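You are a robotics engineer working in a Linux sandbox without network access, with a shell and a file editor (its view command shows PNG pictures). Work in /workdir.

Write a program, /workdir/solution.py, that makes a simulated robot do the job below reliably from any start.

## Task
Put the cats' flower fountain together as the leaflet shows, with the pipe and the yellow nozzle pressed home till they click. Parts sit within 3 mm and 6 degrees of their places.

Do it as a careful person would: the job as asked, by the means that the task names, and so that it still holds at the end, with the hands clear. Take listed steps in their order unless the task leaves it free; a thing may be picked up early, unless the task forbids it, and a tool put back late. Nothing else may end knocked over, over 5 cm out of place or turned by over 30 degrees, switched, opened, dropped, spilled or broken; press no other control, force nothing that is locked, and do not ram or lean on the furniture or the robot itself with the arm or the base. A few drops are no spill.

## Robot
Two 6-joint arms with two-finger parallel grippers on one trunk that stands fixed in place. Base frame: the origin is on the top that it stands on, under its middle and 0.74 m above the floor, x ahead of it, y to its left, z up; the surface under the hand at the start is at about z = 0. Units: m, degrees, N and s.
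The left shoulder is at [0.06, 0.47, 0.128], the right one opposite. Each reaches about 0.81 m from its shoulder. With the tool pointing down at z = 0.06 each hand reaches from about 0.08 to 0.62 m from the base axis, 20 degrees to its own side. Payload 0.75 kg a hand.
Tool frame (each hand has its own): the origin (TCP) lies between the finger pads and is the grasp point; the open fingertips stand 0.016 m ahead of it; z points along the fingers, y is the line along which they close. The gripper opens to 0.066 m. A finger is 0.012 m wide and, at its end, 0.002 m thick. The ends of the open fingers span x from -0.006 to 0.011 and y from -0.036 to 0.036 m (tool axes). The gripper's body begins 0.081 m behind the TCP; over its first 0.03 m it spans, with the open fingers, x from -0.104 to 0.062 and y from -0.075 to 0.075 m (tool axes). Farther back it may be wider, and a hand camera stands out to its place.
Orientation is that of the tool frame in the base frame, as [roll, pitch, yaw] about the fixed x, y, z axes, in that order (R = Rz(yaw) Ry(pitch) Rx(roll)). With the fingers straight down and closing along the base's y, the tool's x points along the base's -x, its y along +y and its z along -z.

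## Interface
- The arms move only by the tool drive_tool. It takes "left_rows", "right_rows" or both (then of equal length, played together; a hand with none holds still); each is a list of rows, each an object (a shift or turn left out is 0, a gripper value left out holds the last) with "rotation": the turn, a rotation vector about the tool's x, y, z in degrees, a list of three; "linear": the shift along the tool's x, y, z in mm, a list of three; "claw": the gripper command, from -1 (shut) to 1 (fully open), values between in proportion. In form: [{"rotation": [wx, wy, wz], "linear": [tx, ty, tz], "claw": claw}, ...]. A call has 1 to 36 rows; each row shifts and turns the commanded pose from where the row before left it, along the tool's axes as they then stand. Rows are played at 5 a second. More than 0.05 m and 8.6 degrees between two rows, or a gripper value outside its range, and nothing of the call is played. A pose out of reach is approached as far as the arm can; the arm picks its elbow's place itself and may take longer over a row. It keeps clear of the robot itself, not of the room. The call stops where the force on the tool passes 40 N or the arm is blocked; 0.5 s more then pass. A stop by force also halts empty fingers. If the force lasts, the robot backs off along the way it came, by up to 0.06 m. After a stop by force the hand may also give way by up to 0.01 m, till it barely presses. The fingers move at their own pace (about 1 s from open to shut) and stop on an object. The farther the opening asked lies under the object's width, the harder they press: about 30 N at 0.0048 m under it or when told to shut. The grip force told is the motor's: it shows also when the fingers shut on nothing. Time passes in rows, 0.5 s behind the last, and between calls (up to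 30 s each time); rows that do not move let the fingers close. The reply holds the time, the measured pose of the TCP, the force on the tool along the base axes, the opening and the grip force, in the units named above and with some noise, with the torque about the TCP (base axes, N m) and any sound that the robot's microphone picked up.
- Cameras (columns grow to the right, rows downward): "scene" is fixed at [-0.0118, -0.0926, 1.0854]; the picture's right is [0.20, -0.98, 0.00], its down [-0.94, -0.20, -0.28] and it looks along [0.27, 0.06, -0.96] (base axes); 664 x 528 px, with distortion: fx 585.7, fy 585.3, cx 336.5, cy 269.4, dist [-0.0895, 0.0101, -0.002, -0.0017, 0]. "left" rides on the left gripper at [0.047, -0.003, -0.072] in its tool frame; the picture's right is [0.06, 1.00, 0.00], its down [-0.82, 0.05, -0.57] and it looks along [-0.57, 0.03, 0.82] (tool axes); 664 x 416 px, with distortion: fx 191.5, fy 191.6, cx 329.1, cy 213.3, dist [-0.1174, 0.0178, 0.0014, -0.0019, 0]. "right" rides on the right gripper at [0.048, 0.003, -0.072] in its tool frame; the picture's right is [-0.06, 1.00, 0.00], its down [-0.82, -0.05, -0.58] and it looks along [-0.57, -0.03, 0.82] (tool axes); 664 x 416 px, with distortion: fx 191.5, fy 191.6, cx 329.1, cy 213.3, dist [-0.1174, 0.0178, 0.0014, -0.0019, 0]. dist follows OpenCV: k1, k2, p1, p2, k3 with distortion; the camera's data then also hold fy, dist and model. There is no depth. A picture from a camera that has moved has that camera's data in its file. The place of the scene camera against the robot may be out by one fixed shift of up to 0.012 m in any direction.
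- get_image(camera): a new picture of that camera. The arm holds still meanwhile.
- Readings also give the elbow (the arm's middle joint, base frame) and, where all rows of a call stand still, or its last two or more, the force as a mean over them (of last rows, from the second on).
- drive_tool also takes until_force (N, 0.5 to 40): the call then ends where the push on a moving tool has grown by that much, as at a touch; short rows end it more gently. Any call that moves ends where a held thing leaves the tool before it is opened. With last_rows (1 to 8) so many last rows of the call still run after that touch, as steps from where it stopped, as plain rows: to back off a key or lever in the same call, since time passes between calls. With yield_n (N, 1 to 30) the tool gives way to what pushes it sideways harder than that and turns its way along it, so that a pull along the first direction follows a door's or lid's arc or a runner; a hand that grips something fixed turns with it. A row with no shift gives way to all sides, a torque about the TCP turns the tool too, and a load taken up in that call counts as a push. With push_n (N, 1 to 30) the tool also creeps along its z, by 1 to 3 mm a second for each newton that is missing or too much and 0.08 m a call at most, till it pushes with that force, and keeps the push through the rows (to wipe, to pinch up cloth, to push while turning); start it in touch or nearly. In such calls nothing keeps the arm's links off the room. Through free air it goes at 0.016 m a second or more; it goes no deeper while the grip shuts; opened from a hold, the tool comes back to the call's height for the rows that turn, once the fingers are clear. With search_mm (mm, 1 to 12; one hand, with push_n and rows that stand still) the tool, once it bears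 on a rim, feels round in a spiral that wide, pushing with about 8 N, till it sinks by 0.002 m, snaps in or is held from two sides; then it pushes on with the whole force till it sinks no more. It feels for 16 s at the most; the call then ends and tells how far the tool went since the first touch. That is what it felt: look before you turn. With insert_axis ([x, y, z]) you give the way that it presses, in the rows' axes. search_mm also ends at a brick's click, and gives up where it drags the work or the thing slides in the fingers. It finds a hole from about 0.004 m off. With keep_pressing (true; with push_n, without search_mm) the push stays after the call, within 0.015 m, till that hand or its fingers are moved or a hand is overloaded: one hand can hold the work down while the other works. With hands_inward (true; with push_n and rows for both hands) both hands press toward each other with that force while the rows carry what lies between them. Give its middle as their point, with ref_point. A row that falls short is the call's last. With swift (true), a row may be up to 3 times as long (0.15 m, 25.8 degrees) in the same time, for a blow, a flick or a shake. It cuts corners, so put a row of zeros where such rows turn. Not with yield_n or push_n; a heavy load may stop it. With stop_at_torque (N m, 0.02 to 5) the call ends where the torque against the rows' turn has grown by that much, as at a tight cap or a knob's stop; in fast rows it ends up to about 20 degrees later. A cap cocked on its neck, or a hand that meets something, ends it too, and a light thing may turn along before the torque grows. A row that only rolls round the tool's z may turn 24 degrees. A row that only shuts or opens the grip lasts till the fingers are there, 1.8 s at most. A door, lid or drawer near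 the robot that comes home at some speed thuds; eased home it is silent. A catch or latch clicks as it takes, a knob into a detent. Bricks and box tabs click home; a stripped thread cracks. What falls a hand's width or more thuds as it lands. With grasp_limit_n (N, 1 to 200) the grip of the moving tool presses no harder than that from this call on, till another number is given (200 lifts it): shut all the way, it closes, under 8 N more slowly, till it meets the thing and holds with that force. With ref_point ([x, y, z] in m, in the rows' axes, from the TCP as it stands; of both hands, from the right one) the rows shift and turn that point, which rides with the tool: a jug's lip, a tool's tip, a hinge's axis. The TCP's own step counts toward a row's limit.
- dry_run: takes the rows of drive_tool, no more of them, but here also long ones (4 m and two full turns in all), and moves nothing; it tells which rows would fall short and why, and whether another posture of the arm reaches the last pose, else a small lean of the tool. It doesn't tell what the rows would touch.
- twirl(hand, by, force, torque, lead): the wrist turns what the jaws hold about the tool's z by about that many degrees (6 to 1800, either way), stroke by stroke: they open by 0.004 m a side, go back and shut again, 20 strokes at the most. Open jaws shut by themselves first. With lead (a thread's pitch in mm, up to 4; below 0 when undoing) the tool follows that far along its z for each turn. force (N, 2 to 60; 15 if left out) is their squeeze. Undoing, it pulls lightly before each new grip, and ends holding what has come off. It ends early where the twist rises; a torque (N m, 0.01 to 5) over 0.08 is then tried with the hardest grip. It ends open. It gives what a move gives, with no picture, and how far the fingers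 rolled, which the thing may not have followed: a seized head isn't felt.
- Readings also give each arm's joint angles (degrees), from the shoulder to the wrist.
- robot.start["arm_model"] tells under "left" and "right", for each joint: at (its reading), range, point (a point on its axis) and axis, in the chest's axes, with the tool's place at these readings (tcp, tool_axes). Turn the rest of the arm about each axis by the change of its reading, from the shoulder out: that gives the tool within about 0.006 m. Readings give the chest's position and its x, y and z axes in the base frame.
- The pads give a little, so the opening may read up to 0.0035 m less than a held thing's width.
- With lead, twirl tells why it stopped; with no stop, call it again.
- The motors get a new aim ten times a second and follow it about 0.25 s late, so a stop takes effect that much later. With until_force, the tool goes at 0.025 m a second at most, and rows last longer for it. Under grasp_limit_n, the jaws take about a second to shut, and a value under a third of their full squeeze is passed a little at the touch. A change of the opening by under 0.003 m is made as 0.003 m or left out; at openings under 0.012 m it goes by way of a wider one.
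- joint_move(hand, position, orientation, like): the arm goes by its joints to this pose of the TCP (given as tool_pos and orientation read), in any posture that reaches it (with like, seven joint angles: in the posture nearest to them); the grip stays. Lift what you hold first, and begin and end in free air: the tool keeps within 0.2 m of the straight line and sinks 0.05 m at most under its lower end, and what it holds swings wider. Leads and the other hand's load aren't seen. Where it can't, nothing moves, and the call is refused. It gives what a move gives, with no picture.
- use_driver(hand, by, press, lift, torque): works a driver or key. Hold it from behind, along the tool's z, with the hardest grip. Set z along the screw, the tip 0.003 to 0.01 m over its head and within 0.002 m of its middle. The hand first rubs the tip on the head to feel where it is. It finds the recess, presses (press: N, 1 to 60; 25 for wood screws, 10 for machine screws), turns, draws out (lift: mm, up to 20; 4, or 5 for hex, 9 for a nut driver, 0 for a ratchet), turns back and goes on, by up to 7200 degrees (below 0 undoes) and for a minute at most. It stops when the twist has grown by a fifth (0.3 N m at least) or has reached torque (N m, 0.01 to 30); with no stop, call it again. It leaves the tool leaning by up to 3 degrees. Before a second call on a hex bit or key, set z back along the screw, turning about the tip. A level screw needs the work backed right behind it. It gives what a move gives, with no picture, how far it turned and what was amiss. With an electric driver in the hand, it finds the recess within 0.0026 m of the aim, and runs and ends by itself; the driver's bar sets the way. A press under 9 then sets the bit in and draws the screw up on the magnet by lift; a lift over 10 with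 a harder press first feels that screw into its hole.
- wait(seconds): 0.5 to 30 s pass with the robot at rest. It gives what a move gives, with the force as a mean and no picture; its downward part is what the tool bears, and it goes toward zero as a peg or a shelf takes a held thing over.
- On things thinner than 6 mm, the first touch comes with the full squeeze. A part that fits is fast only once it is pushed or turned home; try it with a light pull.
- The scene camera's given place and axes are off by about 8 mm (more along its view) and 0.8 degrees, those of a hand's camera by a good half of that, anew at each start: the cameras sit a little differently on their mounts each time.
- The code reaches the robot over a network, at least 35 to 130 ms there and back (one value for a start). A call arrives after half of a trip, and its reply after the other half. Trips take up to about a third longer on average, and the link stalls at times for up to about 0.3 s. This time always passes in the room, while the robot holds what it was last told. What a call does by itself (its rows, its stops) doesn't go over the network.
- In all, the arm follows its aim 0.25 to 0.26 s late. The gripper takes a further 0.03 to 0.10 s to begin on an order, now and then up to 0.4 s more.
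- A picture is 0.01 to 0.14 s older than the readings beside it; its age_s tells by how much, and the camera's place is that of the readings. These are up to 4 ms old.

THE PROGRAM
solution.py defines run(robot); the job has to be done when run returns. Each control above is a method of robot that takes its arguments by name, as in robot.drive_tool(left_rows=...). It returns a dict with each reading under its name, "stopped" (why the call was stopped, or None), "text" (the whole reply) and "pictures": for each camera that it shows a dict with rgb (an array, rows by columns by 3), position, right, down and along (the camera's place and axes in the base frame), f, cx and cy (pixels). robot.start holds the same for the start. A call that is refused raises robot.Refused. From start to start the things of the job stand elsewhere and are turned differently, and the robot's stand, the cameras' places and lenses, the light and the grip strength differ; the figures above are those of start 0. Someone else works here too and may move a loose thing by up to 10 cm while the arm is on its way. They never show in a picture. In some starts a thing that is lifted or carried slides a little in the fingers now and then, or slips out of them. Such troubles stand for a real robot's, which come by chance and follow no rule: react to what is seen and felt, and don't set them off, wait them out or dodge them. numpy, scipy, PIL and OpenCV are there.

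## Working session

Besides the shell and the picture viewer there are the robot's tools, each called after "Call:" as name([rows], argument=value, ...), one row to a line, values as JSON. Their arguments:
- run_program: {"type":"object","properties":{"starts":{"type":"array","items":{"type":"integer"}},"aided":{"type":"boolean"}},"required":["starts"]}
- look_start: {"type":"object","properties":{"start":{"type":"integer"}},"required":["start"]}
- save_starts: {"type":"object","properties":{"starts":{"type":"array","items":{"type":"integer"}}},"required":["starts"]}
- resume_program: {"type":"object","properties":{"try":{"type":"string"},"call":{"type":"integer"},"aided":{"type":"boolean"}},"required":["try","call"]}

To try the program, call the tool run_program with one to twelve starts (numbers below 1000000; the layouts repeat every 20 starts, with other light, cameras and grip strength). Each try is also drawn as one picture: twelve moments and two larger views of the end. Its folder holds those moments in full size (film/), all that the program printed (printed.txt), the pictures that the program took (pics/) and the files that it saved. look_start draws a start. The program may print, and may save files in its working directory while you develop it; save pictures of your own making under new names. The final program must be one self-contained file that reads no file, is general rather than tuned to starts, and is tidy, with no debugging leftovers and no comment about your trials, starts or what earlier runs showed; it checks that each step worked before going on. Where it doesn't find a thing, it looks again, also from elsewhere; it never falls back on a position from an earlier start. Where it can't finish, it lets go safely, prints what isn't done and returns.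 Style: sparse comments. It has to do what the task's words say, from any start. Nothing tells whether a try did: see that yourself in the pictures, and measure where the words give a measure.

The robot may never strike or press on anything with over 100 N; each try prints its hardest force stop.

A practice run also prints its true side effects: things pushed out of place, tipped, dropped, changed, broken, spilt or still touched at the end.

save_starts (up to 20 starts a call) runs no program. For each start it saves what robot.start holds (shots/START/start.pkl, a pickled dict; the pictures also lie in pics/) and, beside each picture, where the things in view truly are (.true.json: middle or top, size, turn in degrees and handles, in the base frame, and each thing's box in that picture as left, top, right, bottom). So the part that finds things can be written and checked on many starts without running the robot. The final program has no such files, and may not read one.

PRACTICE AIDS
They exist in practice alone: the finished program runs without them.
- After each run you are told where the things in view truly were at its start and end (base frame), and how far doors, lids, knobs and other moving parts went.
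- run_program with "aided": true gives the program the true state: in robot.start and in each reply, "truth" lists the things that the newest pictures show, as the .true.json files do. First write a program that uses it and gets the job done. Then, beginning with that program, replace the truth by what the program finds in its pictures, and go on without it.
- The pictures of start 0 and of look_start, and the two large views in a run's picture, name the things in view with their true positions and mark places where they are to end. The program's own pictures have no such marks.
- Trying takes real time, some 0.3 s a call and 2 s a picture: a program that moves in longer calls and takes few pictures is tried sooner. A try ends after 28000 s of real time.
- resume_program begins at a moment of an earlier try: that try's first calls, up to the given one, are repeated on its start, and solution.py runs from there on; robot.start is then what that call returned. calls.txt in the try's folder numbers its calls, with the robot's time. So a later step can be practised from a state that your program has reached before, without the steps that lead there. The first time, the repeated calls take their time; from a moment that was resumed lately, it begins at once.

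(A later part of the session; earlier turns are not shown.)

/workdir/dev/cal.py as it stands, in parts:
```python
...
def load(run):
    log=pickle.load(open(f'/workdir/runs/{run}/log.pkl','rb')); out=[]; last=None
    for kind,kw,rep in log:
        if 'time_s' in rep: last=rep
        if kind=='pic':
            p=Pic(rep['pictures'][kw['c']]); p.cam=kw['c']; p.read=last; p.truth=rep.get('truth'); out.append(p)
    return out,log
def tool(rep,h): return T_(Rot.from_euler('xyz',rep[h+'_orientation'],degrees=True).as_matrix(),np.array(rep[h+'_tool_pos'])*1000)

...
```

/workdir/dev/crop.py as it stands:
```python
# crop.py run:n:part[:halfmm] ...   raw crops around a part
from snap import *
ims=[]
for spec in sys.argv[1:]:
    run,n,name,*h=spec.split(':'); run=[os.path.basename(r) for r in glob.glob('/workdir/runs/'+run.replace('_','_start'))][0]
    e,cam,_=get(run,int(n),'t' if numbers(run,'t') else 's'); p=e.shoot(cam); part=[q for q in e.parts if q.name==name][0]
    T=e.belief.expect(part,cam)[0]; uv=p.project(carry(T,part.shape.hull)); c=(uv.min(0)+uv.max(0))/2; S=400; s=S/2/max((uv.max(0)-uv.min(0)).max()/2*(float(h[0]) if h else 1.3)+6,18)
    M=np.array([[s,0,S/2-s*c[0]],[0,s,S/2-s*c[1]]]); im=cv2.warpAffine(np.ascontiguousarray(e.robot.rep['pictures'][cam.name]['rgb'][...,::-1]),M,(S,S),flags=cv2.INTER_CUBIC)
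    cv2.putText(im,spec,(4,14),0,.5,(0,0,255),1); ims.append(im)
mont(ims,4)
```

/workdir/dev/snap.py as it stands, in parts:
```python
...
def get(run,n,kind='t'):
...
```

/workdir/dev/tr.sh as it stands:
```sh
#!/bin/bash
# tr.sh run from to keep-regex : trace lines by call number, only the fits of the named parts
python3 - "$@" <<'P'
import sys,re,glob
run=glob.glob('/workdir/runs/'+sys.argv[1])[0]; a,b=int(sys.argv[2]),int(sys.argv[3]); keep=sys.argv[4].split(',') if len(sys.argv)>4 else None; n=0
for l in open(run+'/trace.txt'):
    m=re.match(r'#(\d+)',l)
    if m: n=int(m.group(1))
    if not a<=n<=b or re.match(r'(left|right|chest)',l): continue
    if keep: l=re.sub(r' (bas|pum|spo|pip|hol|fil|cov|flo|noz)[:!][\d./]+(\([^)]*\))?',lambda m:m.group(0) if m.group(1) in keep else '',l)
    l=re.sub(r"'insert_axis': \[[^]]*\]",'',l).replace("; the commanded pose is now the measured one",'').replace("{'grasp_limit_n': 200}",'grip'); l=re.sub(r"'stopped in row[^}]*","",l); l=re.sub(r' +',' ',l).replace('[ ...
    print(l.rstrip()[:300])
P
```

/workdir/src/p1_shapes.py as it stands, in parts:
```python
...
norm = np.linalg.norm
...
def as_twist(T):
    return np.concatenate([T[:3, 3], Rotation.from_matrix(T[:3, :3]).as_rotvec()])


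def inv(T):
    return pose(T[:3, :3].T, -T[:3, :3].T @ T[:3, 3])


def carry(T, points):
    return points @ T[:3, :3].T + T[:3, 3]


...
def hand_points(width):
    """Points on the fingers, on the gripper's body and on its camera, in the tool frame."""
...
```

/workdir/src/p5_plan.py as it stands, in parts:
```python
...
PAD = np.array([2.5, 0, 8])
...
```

View /tmp/a.png

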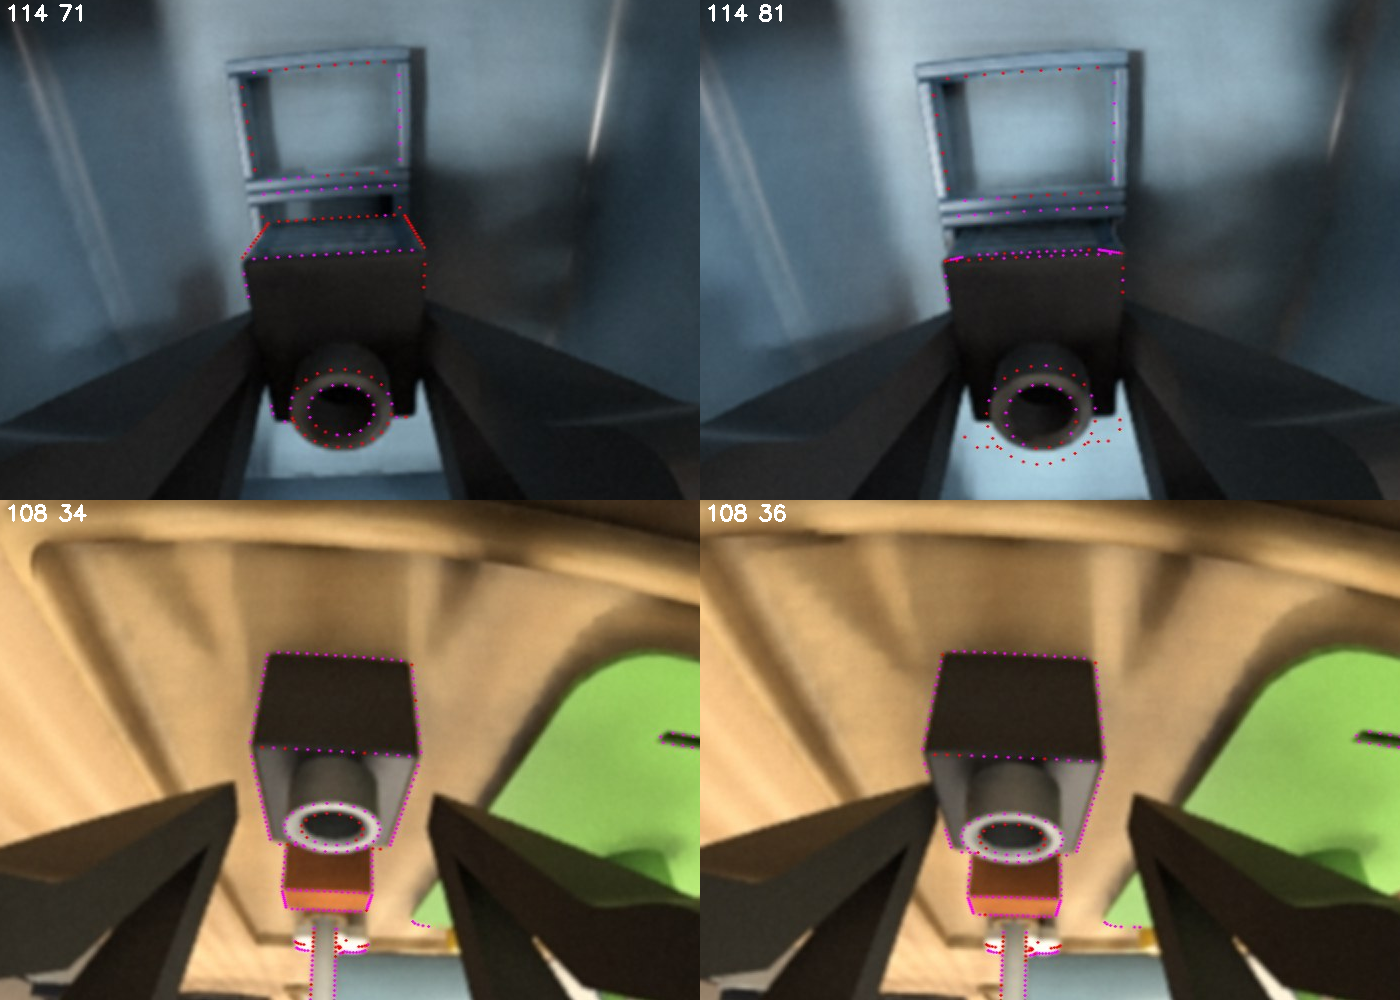

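```bash
cd /workdir/dev && export OMP_NUM_THREADS=1 && f(){ echo "-- $1"; ./tr.sh 013_start$1 $2 $3 $4 | sed 's/\*0\.[0-9]*([^)]*)\( [a-z]\)/\1/' | grep -v '^== \(align\|plan\|insert ->\)' | grep -v '^#[0-9]* t.*w[0-9.]*$' | cut -c1-200; python3 rel.py 013_$1 $2 $3 $5; }; f 108 134 147 spo,bas sponge; f 103 424 440 noz,flo nozzle; f 113 466 480 noz,flo nozzle
```

```text
-- 108
#136 RIGHT bas:0.92/29/1.1(-2.4 -8.8 -0.5 y-1.1 t0/0) spo:0.96/22/0.8(-1.2 -9.5 -1.4 y-0.9 t0/0)
== release right basin call 136
#141 RIGHT bas!0.55/33/4.2(5.6 -9.7 -11.5 y-0.1 t0/5) spo:0.96/25/2.4*0.38(2.7 -10.0 -11.0 y1.2 t6/3)
#143 RIGHT bas:0.78/197/2.7(-2.6 -8.8 -0.6 y-1.4 t0/0) spo:0.62/83/4.1*0.38(-6.5 -9.4 6.0 y-0.8 t11/135)
== seated sponge [pic,pic] call 143
#145 RIGHT bas:0.79/230/1.0(-2.6 -8.9 -0.5 y-1.3 t0/0) spo!0.21/93/2.8(-6.6 -9.5 6.1 y-0.8 t11/135)
#147 RIGHT bas:0.65/248/3.2(-2.7 -9.0 -0.5 y-1.3 t0/0) spo!0.36/87/2.2(-6.7 -9.7 6.1 y-0.8 t11/135)
== seated -> False
== advance -> False
== advance sponge call 147
== fetch sponge call 147
138  spo(46.0 -0.2 z6-36 y0 t0);143  spo(49.0 -0.3 z20-52 y0 t3);145  spo(67.0 -1.0 z6-43 y0 t135);
-- 103
== press nozzle left call 424
#428 t765.6 l 5 [308.1 -42.8 146.8] F [0.1 1.1 13.1] w20.8 HEARD snap
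#430 LEFT*0.98 flo!0.11/17/0.5 noz:0.78/22/1.4(0.8 -2.0 1.0 y0.0 t1/8)
#431 RIGHT flo:0.67/26/1.3
== release left basin call 431
#434 LEFT flo:0.87/46/2.5 noz:0.97/32/2.4*0.70(-0.2 -2.3 -0.0 y0.0 t9/7)
#435 LEFT flo:0.90/43/0.9 noz:0.97/33/1.2(-0.3 -2.4 -0.1 y0.0 t12/7)
== seated nozzle [pic,pic] call 435
#438 RIGHT flo:0.96/47/2.7 noz:0.95/40/1.1(-0.3 -3.6 -0.4 y0.0 t10/7)
#440 RIGHT flo:0.88/29/1.7 noz:0.90/43/2.3(-0.4 -3.5 0.3 y0.0 t9/7)
== seated -> False
== advance -> False
== advance nozzle call 440
== fetch nozzle call 440
432  noz(-2.3 2.8 z125-147 y-48 t8);436  noz(-0.1 1.0 z125-146 y-48 t7);
-- 113
#467 t833.3 l 5 [343.9 -56.1 143.7] F [-1.3 3.3 17.1] w20.7 HEARD snap
#469 LEFT*0.93 noz:0.87/17/1.9(-1.5 6.6 1.1 y0.0 t1/2)
#470 RIGHT flo:0.87/20/2.5
== release left basin call 470
#473 LEFT flo:0.81/31/2.1 noz:0.91/33/2.3*0.75(-1.9 6.5 1.2 y0.0 t7/1)
#475 LEFT flo:0.91/31/1.7 noz:0.94/31/1.2(-1.8 6.0 0.5 y0.0 t9/1)
== seated nozzle [pic,pic] call 475
#478 RIGHT flo:0.96/43/3.6 noz:0.70/40/1.0(-1.9 5.8 1.0 y0.0 t7/1)
#480 RIGHT flo:0.94/26/2.2 noz:0.68/42/1.0(-1.8 5.6 1.0 y0.0 t5/1)
== seated -> False
== advance -> False
== advance nozzle call 480
== fetch nozzle call 480
471  noz(2.4 -2.7 z126-145 y-49 t2);475  noz(1.0 0.1 z126-144 y-48 t1);
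```

```bash
cd /workdir/dev && export OMP_NUM_THREADS=1 && cat > end.py <<'P'
# end.py glob: last true pose of each part against its seat
import sys,glob,pickle,numpy as np
NAMES={'fountain basin':'basin','fountain pump':'pump','intake sponge':'sponge','filter holder':'holder','carbon filter':'filter','fountain cover':'cover','fountain flower':'flower','riser pipe':'pipe','yellow nozzle':'nozzle'}
SE={'pump':(8,0,26.5,360),'sponge':(47,0,21,180),'pipe':(0,0,85,0),'holder':(0,0,67.7,180),'filter':(56.5,0,70,180),'cover':(0,0,93,180),'flower':(0,0,116,0),'nozzle':(0,0,135,0)}
for run in sorted(glob.glob('/workdir/runs/'+sys.argv[1])):
    L=pickle.load(open(run+'/log.pkl','rb')); B=None; last={}; snaps=0
    for k,kw,r in L:
        snaps+=str(r.get('heard')).count('snap')
        if k!='get_image': continue
        for t in r.get('truth',[]):
            if t['name']=='fountain basin': B=t
        for t in r.get('truth',[]):
            n=NAMES.get(t['name'])
            if n in SE and B:
                a=np.radians(B['yaw']); d=(np.array(t['centre'])-B['centre'])*1e3; x,y=d[0]*np.cos(a)+d[1]*np.sin(a),-d[0]*np.sin(a)+d[1]*np.cos(a); s=SE[n]
                key=n
                if n=='filter':
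                    if np.hypot(x,y)>110: continue
                    key+='+-'[int(x<0)]; x=abs(x)
                last[key]=(x-s[0],y-s[1],t['centre'][2]*1e3-s[2],(t['yaw']-B['yaw']+s[3]/2)%s[3]-s[3]/2 if s[3] else 0,t['tilt'])
    bad=[k+'(%.0f %.0f %.0f y%.0f t%d)'%v for k,v in last.items() if np.linalg.norm(v[:3])>2.6 or abs(v[3])>3 or v[4]>2]
    print(run[-12:],'snaps',snaps,'' if len(last)==9 else 'only %d'%len(last),*bad)
P
python3 end.py '01[13]_*'; ./tr.sh 013_start108 130 142 spo | cut -c1-100; ./tr.sh 013_start103 417 433 noz | cut -c1-100;  python3 rel.py 013_103 400 482 nozzle,pipe
```

```text
011_start100 snaps 2  nozzle(0 -0 1 y0 t5)
011_start101 snaps 2  nozzle(-0 0 0 y0 t3)
011_start106 snaps 2 
011_start107 snaps 2 
011_start110 snaps 2  nozzle(1 0 0 y0 t5)
011_start111 snaps 1 only 8 cover(364 -39 -74 y1 t0) flower(233 88 -102 y0 t0) nozzle(224 -13 -121 y0 t0) filter-(5 6 6 y-1 t0)
013_start102 snaps 2  nozzle(1 0 0 y0 t4)
013_start103 snaps 2  pump(-2 -6 10 y-57 t0) holder(2 -1 2 y0 t0) pipe(2 0 10 y0 t0) nozzle(2 0 11 y0 t3) filter+(1 -1 3 y0 t0) filter-(-1 -2 3 y0 t0)
013_start104 snaps 2  nozzle(0 0 0 y0 t4)
013_start105 snaps 2  nozzle(0 -0 0 y0 t4)
013_start108 snaps 2  sponge(-1 1 0 y0 t180) nozzle(-0 1 0 y0 t3)
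013_start109 snaps 2  nozzle(-1 -1 0 y0 t4)
013_start112 snaps 2 
013_start113 snaps 2  pump(-2 -3 26 y-62 t2) holder(-35 283 -9 y14 t0) cover(-37 282 -12 y0 t0) flower(-36 283 -12 y0 t0) pipe(-36 283 -1 y0 t0) nozzle(-25 287 95 y0 t33) filter-(-3 1 21 y0 t2) filter+(2 1 20 y0 t2)
013_start114 snaps 0 only 7 holder(0 285 -49 y83 t0) cover(13 -350 -74 y-87 t0) flower(134 -213 -102 y0 t0) nozzle(33 -208 -121 y0 t0)
013_start115 snaps 2  nozzle(0 0 0 y0 t3)
013_start116 snaps 2  nozzle(-0 0 0 y0 t4)
013_start117 snaps 0 only 7 holder(-29 284 -49 y-79 t0) cover(40 -281 -74 y-82 t0) flower(148 -135 -102 y0 t0) nozzle(48 -139 -121 y0 t0)
#130 t238.6 r 5 [416.7 -34.3 42.0] F [4.1 7.1 0.8] w24.8
#131 t240.1 r 5 [417.6 -30.7 42.6] F [-7.2 -11.5 0.2] w24.8
#132 t242.1 r 7 [416.9 -32.3 37.9] F [1.0 1.6 3.0] w24.8
#133 t243.6 r 5 [416.8 -32.6 35.0] F [2.4 1.4 3.9] w24.8
#134 t245.2 r 5 [417.0 -32.7 34.4] F [-1.3 -2.5 5.5] w24.8
#135 t246.7 r 5 [417.2 -32.5 34.4] F [-4.1 -5.4 6.2] w24.8
#136 RIGHT spo:0.96/22/0.8(-1.2 -9.5 -1.4 y-0.9 t0/0)
== insert -> True
== release right basin call 136
#137 t252.9 r 3 grip [416.7 -32.2 31.7] F [-4.7 -5.0 4.4] w30.7
#138 t254.7 r 6 [415.3 -33.1 33.3] F [-6.9 -8.2 -9.2] w30.7
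#139 t255.8 r 3 grip [415.3 -33.0 33.4] F [-5.4 -8.6 -9.7] w30.7
#140 t257.8 r 7 [412.0 -34.3 46.5] F [1.7 1.7 -14.8] w30.7
#141 RIGHT spo:0.96/25/2.4*0.38(2.7 -10.0 -11.0 y1.2 t6/3)
#142 t260.6 r 8 [413.2 -36.1 160.4] F [-2.9 -3.1 -5.0] w47.9
#417 t745.3 l 8 [311.7 -46.1 158.9] F [1.4 -3.0 3.2] w20.8
 miss [1.2 0.3 -0.0]
#418 t747.5 l 8 [311.8 -45.8 159.2] F [1.9 -3.4 4.0] w20.8
 miss [1.4 0.8 0.2]
#419 t749.8 l 8 [309.3 -46.0 156.5] F [4.2 -9.3 1.4] w20.8
 miss [-1.2 0.7 -2.4]
#420 t752.0 l 8 [309.8 -46.1 159.4] F [6.0 -13.7 2.5] w20.8
 miss [-0.7 0.4 0.5]
== insert nozzle left [left,right] 0 call 420
#421 t753.6 l 5 [310.4 -45.8 157.1] F [-3.4 5.2 -0.2] w20.8
#422 t755.2 l 5 [310.7 -46.9 155.0] F [2.6 -3.8 4.4] w20.8
#423 t757.1 l 6 [310.8 -46.8 154.1] F [-1.2 4.7 2.4] w20.8
#424 t759.1 l 7 [310.7 -48.2 153.8] F [4.0 -7.7 9.5] w20.8
== press nozzle left call 424
#425 t760.7 l 5 [310.1 -46.8 153.4] F [1.4 -2.0 7.7] w20.8
#426 t762.3 l 5 [309.1 -45.0 152.6] F [-0.5 3.8 9.0] w20.8
#427 t763.9 l 5 [308.8 -44.2 151.8] F [-0.1 0.1 13.8] w20.8
#428 t765.6 l 5 [308.1 -42.8 146.8] F [0.1 1.1 13.1] w20.8 HEARD snap
#429 t767.2 l 5 [308.2 -42.7 147.4] F [4.1 -9.1 0.1] w20.8
#430 LEFT*0.98 noz:0.78/22/1.4(0.8 -2.0 1.0 y0.0 t1/8)
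#431 RIGHT
== insert -> True
== release left basin call 431
#432 t770.1 l 3 grip [307.5 -41.5 146.4] F [1.7 -3.7 -0.7] w35.6
#433 t772.1 l 7 [307.1 -41.5 180.9] F [-6.6 12.8 -5.0] w35.6
401  pip(0.0 0.0 z36-134 y-50 t0);411  pip(0.0 0.0 z36-134 y-50 t0) noz(1.2 -1.9 z151-170 y-51 t1);414  pip(0.0 0.0 z36-134 y-50 t0) noz(1.9 1.2 z147-166 y-51 t2);417  pip(0.0 0.0 z36-134 y-50 t0) noz(-0.1 1.0 z138-156 y-51 t2);432  pip(-1.2 1.9 z36-135 y-50 t1) noz(-2.3 2.8 z125-147 y-48 t8);436  pip(0.0 0.0 z36-134 y-50 t0) noz(-0.1 1.0 z125-146 y-48 t7);455  pip(-1.0 -0.1 z60-158 y-50 t0) noz(-2.1 0.8 z149-170 y-48 t7);457  pip(0.0 0.0 z60-159 y-50 t0) noz(-1.1 0.9 z150-171 y-48 t7);459  pip(0.0 0.0 z54-153 y74 t2) noz(-0.9 -1.1 z144-164 y75 t4);462  pip(0.9 1.1 z68-167 y74 t2) noz(0.0 0.0 z158-178 y75 t3);463  pip(0.8 2.1 z68-167 y74 t2) noz(-0.1 1.0 z159-178 y75 t3);465  pip(0.9 1.1 z58-156 y73 t1) noz(1.0 0.1 z148-167 y75 t3);466  pip(1.0 0.1 z58-156 y73 t1) noz(1.0 0.1 z148-167 y75 t3);477  pip(1.0 0.1 z46-144 y73 t0) noz(1.9 1.2 z136-156 y74 t3);481  pip(2.0 0.2 z46-144 y73 t0) noz(2.0 0.2 z136-155 y74 t3);
```

```bash
cd /workdir && python3 - <<'P'
import json,numpy as np
for i in range(20):
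    tr={}
    for c in ('scene','left','right'):
        for t in json.load(open(f'/workdir/shots/{i}/pics/000_{c}.true.json'))['things']: tr[t['name'],tuple(t['centre'])]=t
    o=[]
    for t in tr.values():
        if 'tray' in t['name']: a=np.radians(t['yaw']); e=145*(abs(np.cos(a))+abs(np.sin(a))); o.append('tray y%.0f..%.0f x%.0f..%.0f'%(t['centre'][1]*1e3-e,t['centre'][1]*1e3+e,t['centre'][0]*1e3-e,t['centre'][0]*1e3+e))
        elif 'fountain' not in t['name'] and t['name'] not in ('intake sponge','filter holder','carbon filter','riser pipe','yellow nozzle','green shorts'): o.append('%s %s'%(t['name'][-6:],t['centre'][:2]))
    print(i,*sorted(o))
print([ {k:v for k,v in t.items() if k!='box'} for t in tr.values() if 'basket' in t['name'] or 'leaflet' in t['name']])
P
```

```text
0 basket [0.355, 0.56] tray y-532..-214 x189..507 tray y99..399 x186..486
1 basket [0.355, 0.56] tray y-543..-219 x184..508 tray y119..409 x199..489
2 basket [0.355, 0.56] tray y-527..-231 x214..510 tray y87..431 x157..501
3 basket [0.355, 0.56] tray y-523..-223 x198..498 tray y118..414 x212..508
4 basket [0.355, 0.51] tray y-535..-239 x217..513 tray y51..347 x198..494
5 basket [0.355, 0.51] tray y-509..-195 x188..502 tray y70..360 x210..500
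6 tray y-429..-119 x196..506 tray y221..517 x199..495
7 basket [0.305, 0.66] tray y-423..-119 x154..458 tray y197..493 x161..457
8 tray y-499..-203 x208..504 tray y120..410 x210..500
9 tray y-528..-218 x198..508 tray y115..425 x204..514
10 basket [0.355, 0.56] tray y-474..-164 x202..512 tray y120..410 x210..500
11 basket [0.355, 0.51] tray y-538..-248 x207..497 tray y58..372 x183..497
12 basket [0.355, 0.56] tray y-504..-208 x202..498 tray y99..395 x210..506
13 basket [0.355, 0.51] tray y-542..-232 x195..505 tray y58..358 x196..496
14 basket [0.355, 0.56] tray y-510..-186 x189..513 tray y98..402 x185..489
15 basket [0.355, 0.46] tray y-528..-232 x201..497 tray y37..327 x202..492
16 basket [0.355, 0.56] tray y-447..-151 x209..505 tray y128..428 x206..506
17 basket [0.355, 0.51] tray y-480..-176 x195..499 tray y70..360 x210..500
18 tray y-602..-274 x182..510 tray y37..337 x203..503
19 basket [0.355, 0.56] tray y-490..-200 x210..500 tray y120..410 x210..500
[{'name': 'flower fountain leaflet', 'centre': [0.618, -0.072, 0.133], 'size': [0.42, 0.193, 0.265], 'yaw': -91.0, 'tilt': 0, 'foot_top_z': [0.0, 0.265]}, {'name': 'clothes basket', 'centre': [0.355, 0.56, 0.043], 'size': [0.216, 0.288, 0.085], 'yaw': -90.0, 'tilt': 0, 'foot_top_z': [0.0, 0.085]}]
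```

```bash
cd /workdir/dev && export OMP_NUM_THREADS=1 && cat > t9.py <<'P'
from snap import *
for run,n in (('013_start108',136),('013_start108',141)):
    e,cam,_=get(run,n,'s'); b=e.parts[0]; sp=e.parts[2]; arm=cam.arm
    pts=carry(inv(b.world)@arm.tool.world,hand_points(arm.width)); print(n,'lowest',pts[pts[:,2].argmin()],'sponge',as_twist(inv(b.world)@sp.world)*[1,1,1,57,57,57],'pad in sponge',carry(inv(sp.world)@arm.tool.world,PAD))
P
python3 t9.py; python3 crop.py 013_108:114:sponge:2 013_108:129:sponge:2.5 013_108:136:sponge:2.5 013_108:141:sponge:2.5 2>&1 | tail -1; ./tr.sh 013_start108 106 130 spo | cut -c1-100 | grep -v miss
```

```text
136 lowest [ 43.17  14.49  17.15] sponge [47.41  0.18  4.91  0.03 -0.25  0.08] pad in sponge [-1.22 -0.02 21.72]
141 lowest [ 37.60  14.44  28.58] sponge [47.35 -0.08  4.67 -0.09 -0.48  0.11] pad in sponge [-6.32 -2.50 33.93]
FileNotFoundError: [Errno 2] No such file or directory: '/workdir/runs/013_start108/s0129.pkl'
#106 RIGHT spo:0.97/84/1.5(-1.0 -5.5 -1.6 y-0.3 t1/0)
#107 t203.1 r 5 [213.0 85.0 44.9] F [2.0 0.9 3.1] w48.1
#108 RIGHT spo:0.96/84/2.6(-1.1 -5.7 -1.1 y-0.4 t1/0)
#109 t204.4 r 3 [212.7 84.4 33.8] F [2.3 -0.2 2.8] w48.1
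#110 RIGHT spo:0.93/80/1.4(-1.1 -5.8 -0.9 y-0.4 t0/0)
#111 t205.7 r 3 [213.0 87.5 35.8] F [0.4 -0.2 1.8] w48.1
#112 t206.9 r 3 [210.8 84.4 31.8] F [3.5 10.1 -1.8] w48.1
#113 t208.0 r 3 [210.5 84.0 31.4] F [2.0 11.6 -2.1] w48.1
#114 RIGHT spo:0.94/83/1.6(-1.2 -5.9 -0.7 y-0.4 t0/0)
#115 t210.4 r 3 grip [209.9 82.4 31.4] F [0.8 3.5 0.3] w26.9
#116 t213.0 r 7 [210.7 83.3 58.3] F [3.1 7.7 -2.2] w25.0
#117 RIGHT spo:0.86/35/1.9(-0.9 -4.6 -1.7 y0.3 t0/0)
#118 t215.4 r 8 [207.8 81.2 153.6] F [0.2 1.3 -4.9] w24.8
== plan sponge [416.8 -39.2 6.0]/-2 call 118
== plan -> [right,g(24,0,20),[416.8 -39.2 6.0]/-2]
== put sponge right call 118
#119 t219.3 r 16 [415.6 -30.9 157.8] F [-8.4 -10.4 -3.1] w24.8
#120 RIGHT spo:0.90/35/2.3(-0.1 -9.0 -0.9 y-0.9 t1/1)
#121 t223.4 r 15 [417.5 -32.2 59.1] F [1.7 0.2 3.2] w24.8
#122 RIGHT spo:0.83/35/2.6(-0.9 -9.1 -1.1 y-0.9 t1/1)
#123 t225.1 r 4 [414.7 -32.5 49.0] F [-0.7 -0.2 3.7] w24.8
#124 RIGHT spo:0.96/22/1.7(-1.0 -8.7 -1.4 y-0.7 t1/0)
== align sponge right 11.5 call 124
#125 t228.4 r 8 [417.4 -33.8 45.8] F [1.0 1.8 2.8] w24.8
#126 t230.5 r 8 [416.5 -31.9 47.7] F [-1.1 2.3 3.2] w24.8
#127 t232.7 r 8 [418.2 -33.2 47.5] F [0.0 0.8 4.1] w24.8
#128 t234.8 r 8 [417.7 -33.3 45.3] F [1.9 2.5 1.3] w24.8
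#129 t237.0 r 8 [418.0 -32.9 46.0] F [0.9 2.8 3.3] w24.8
== insert sponge right [right] 0 call 129
#130 t238.6 r 5 [416.7 -34.3 42.0] F [4.1 7.1 0.8] w24.8
```

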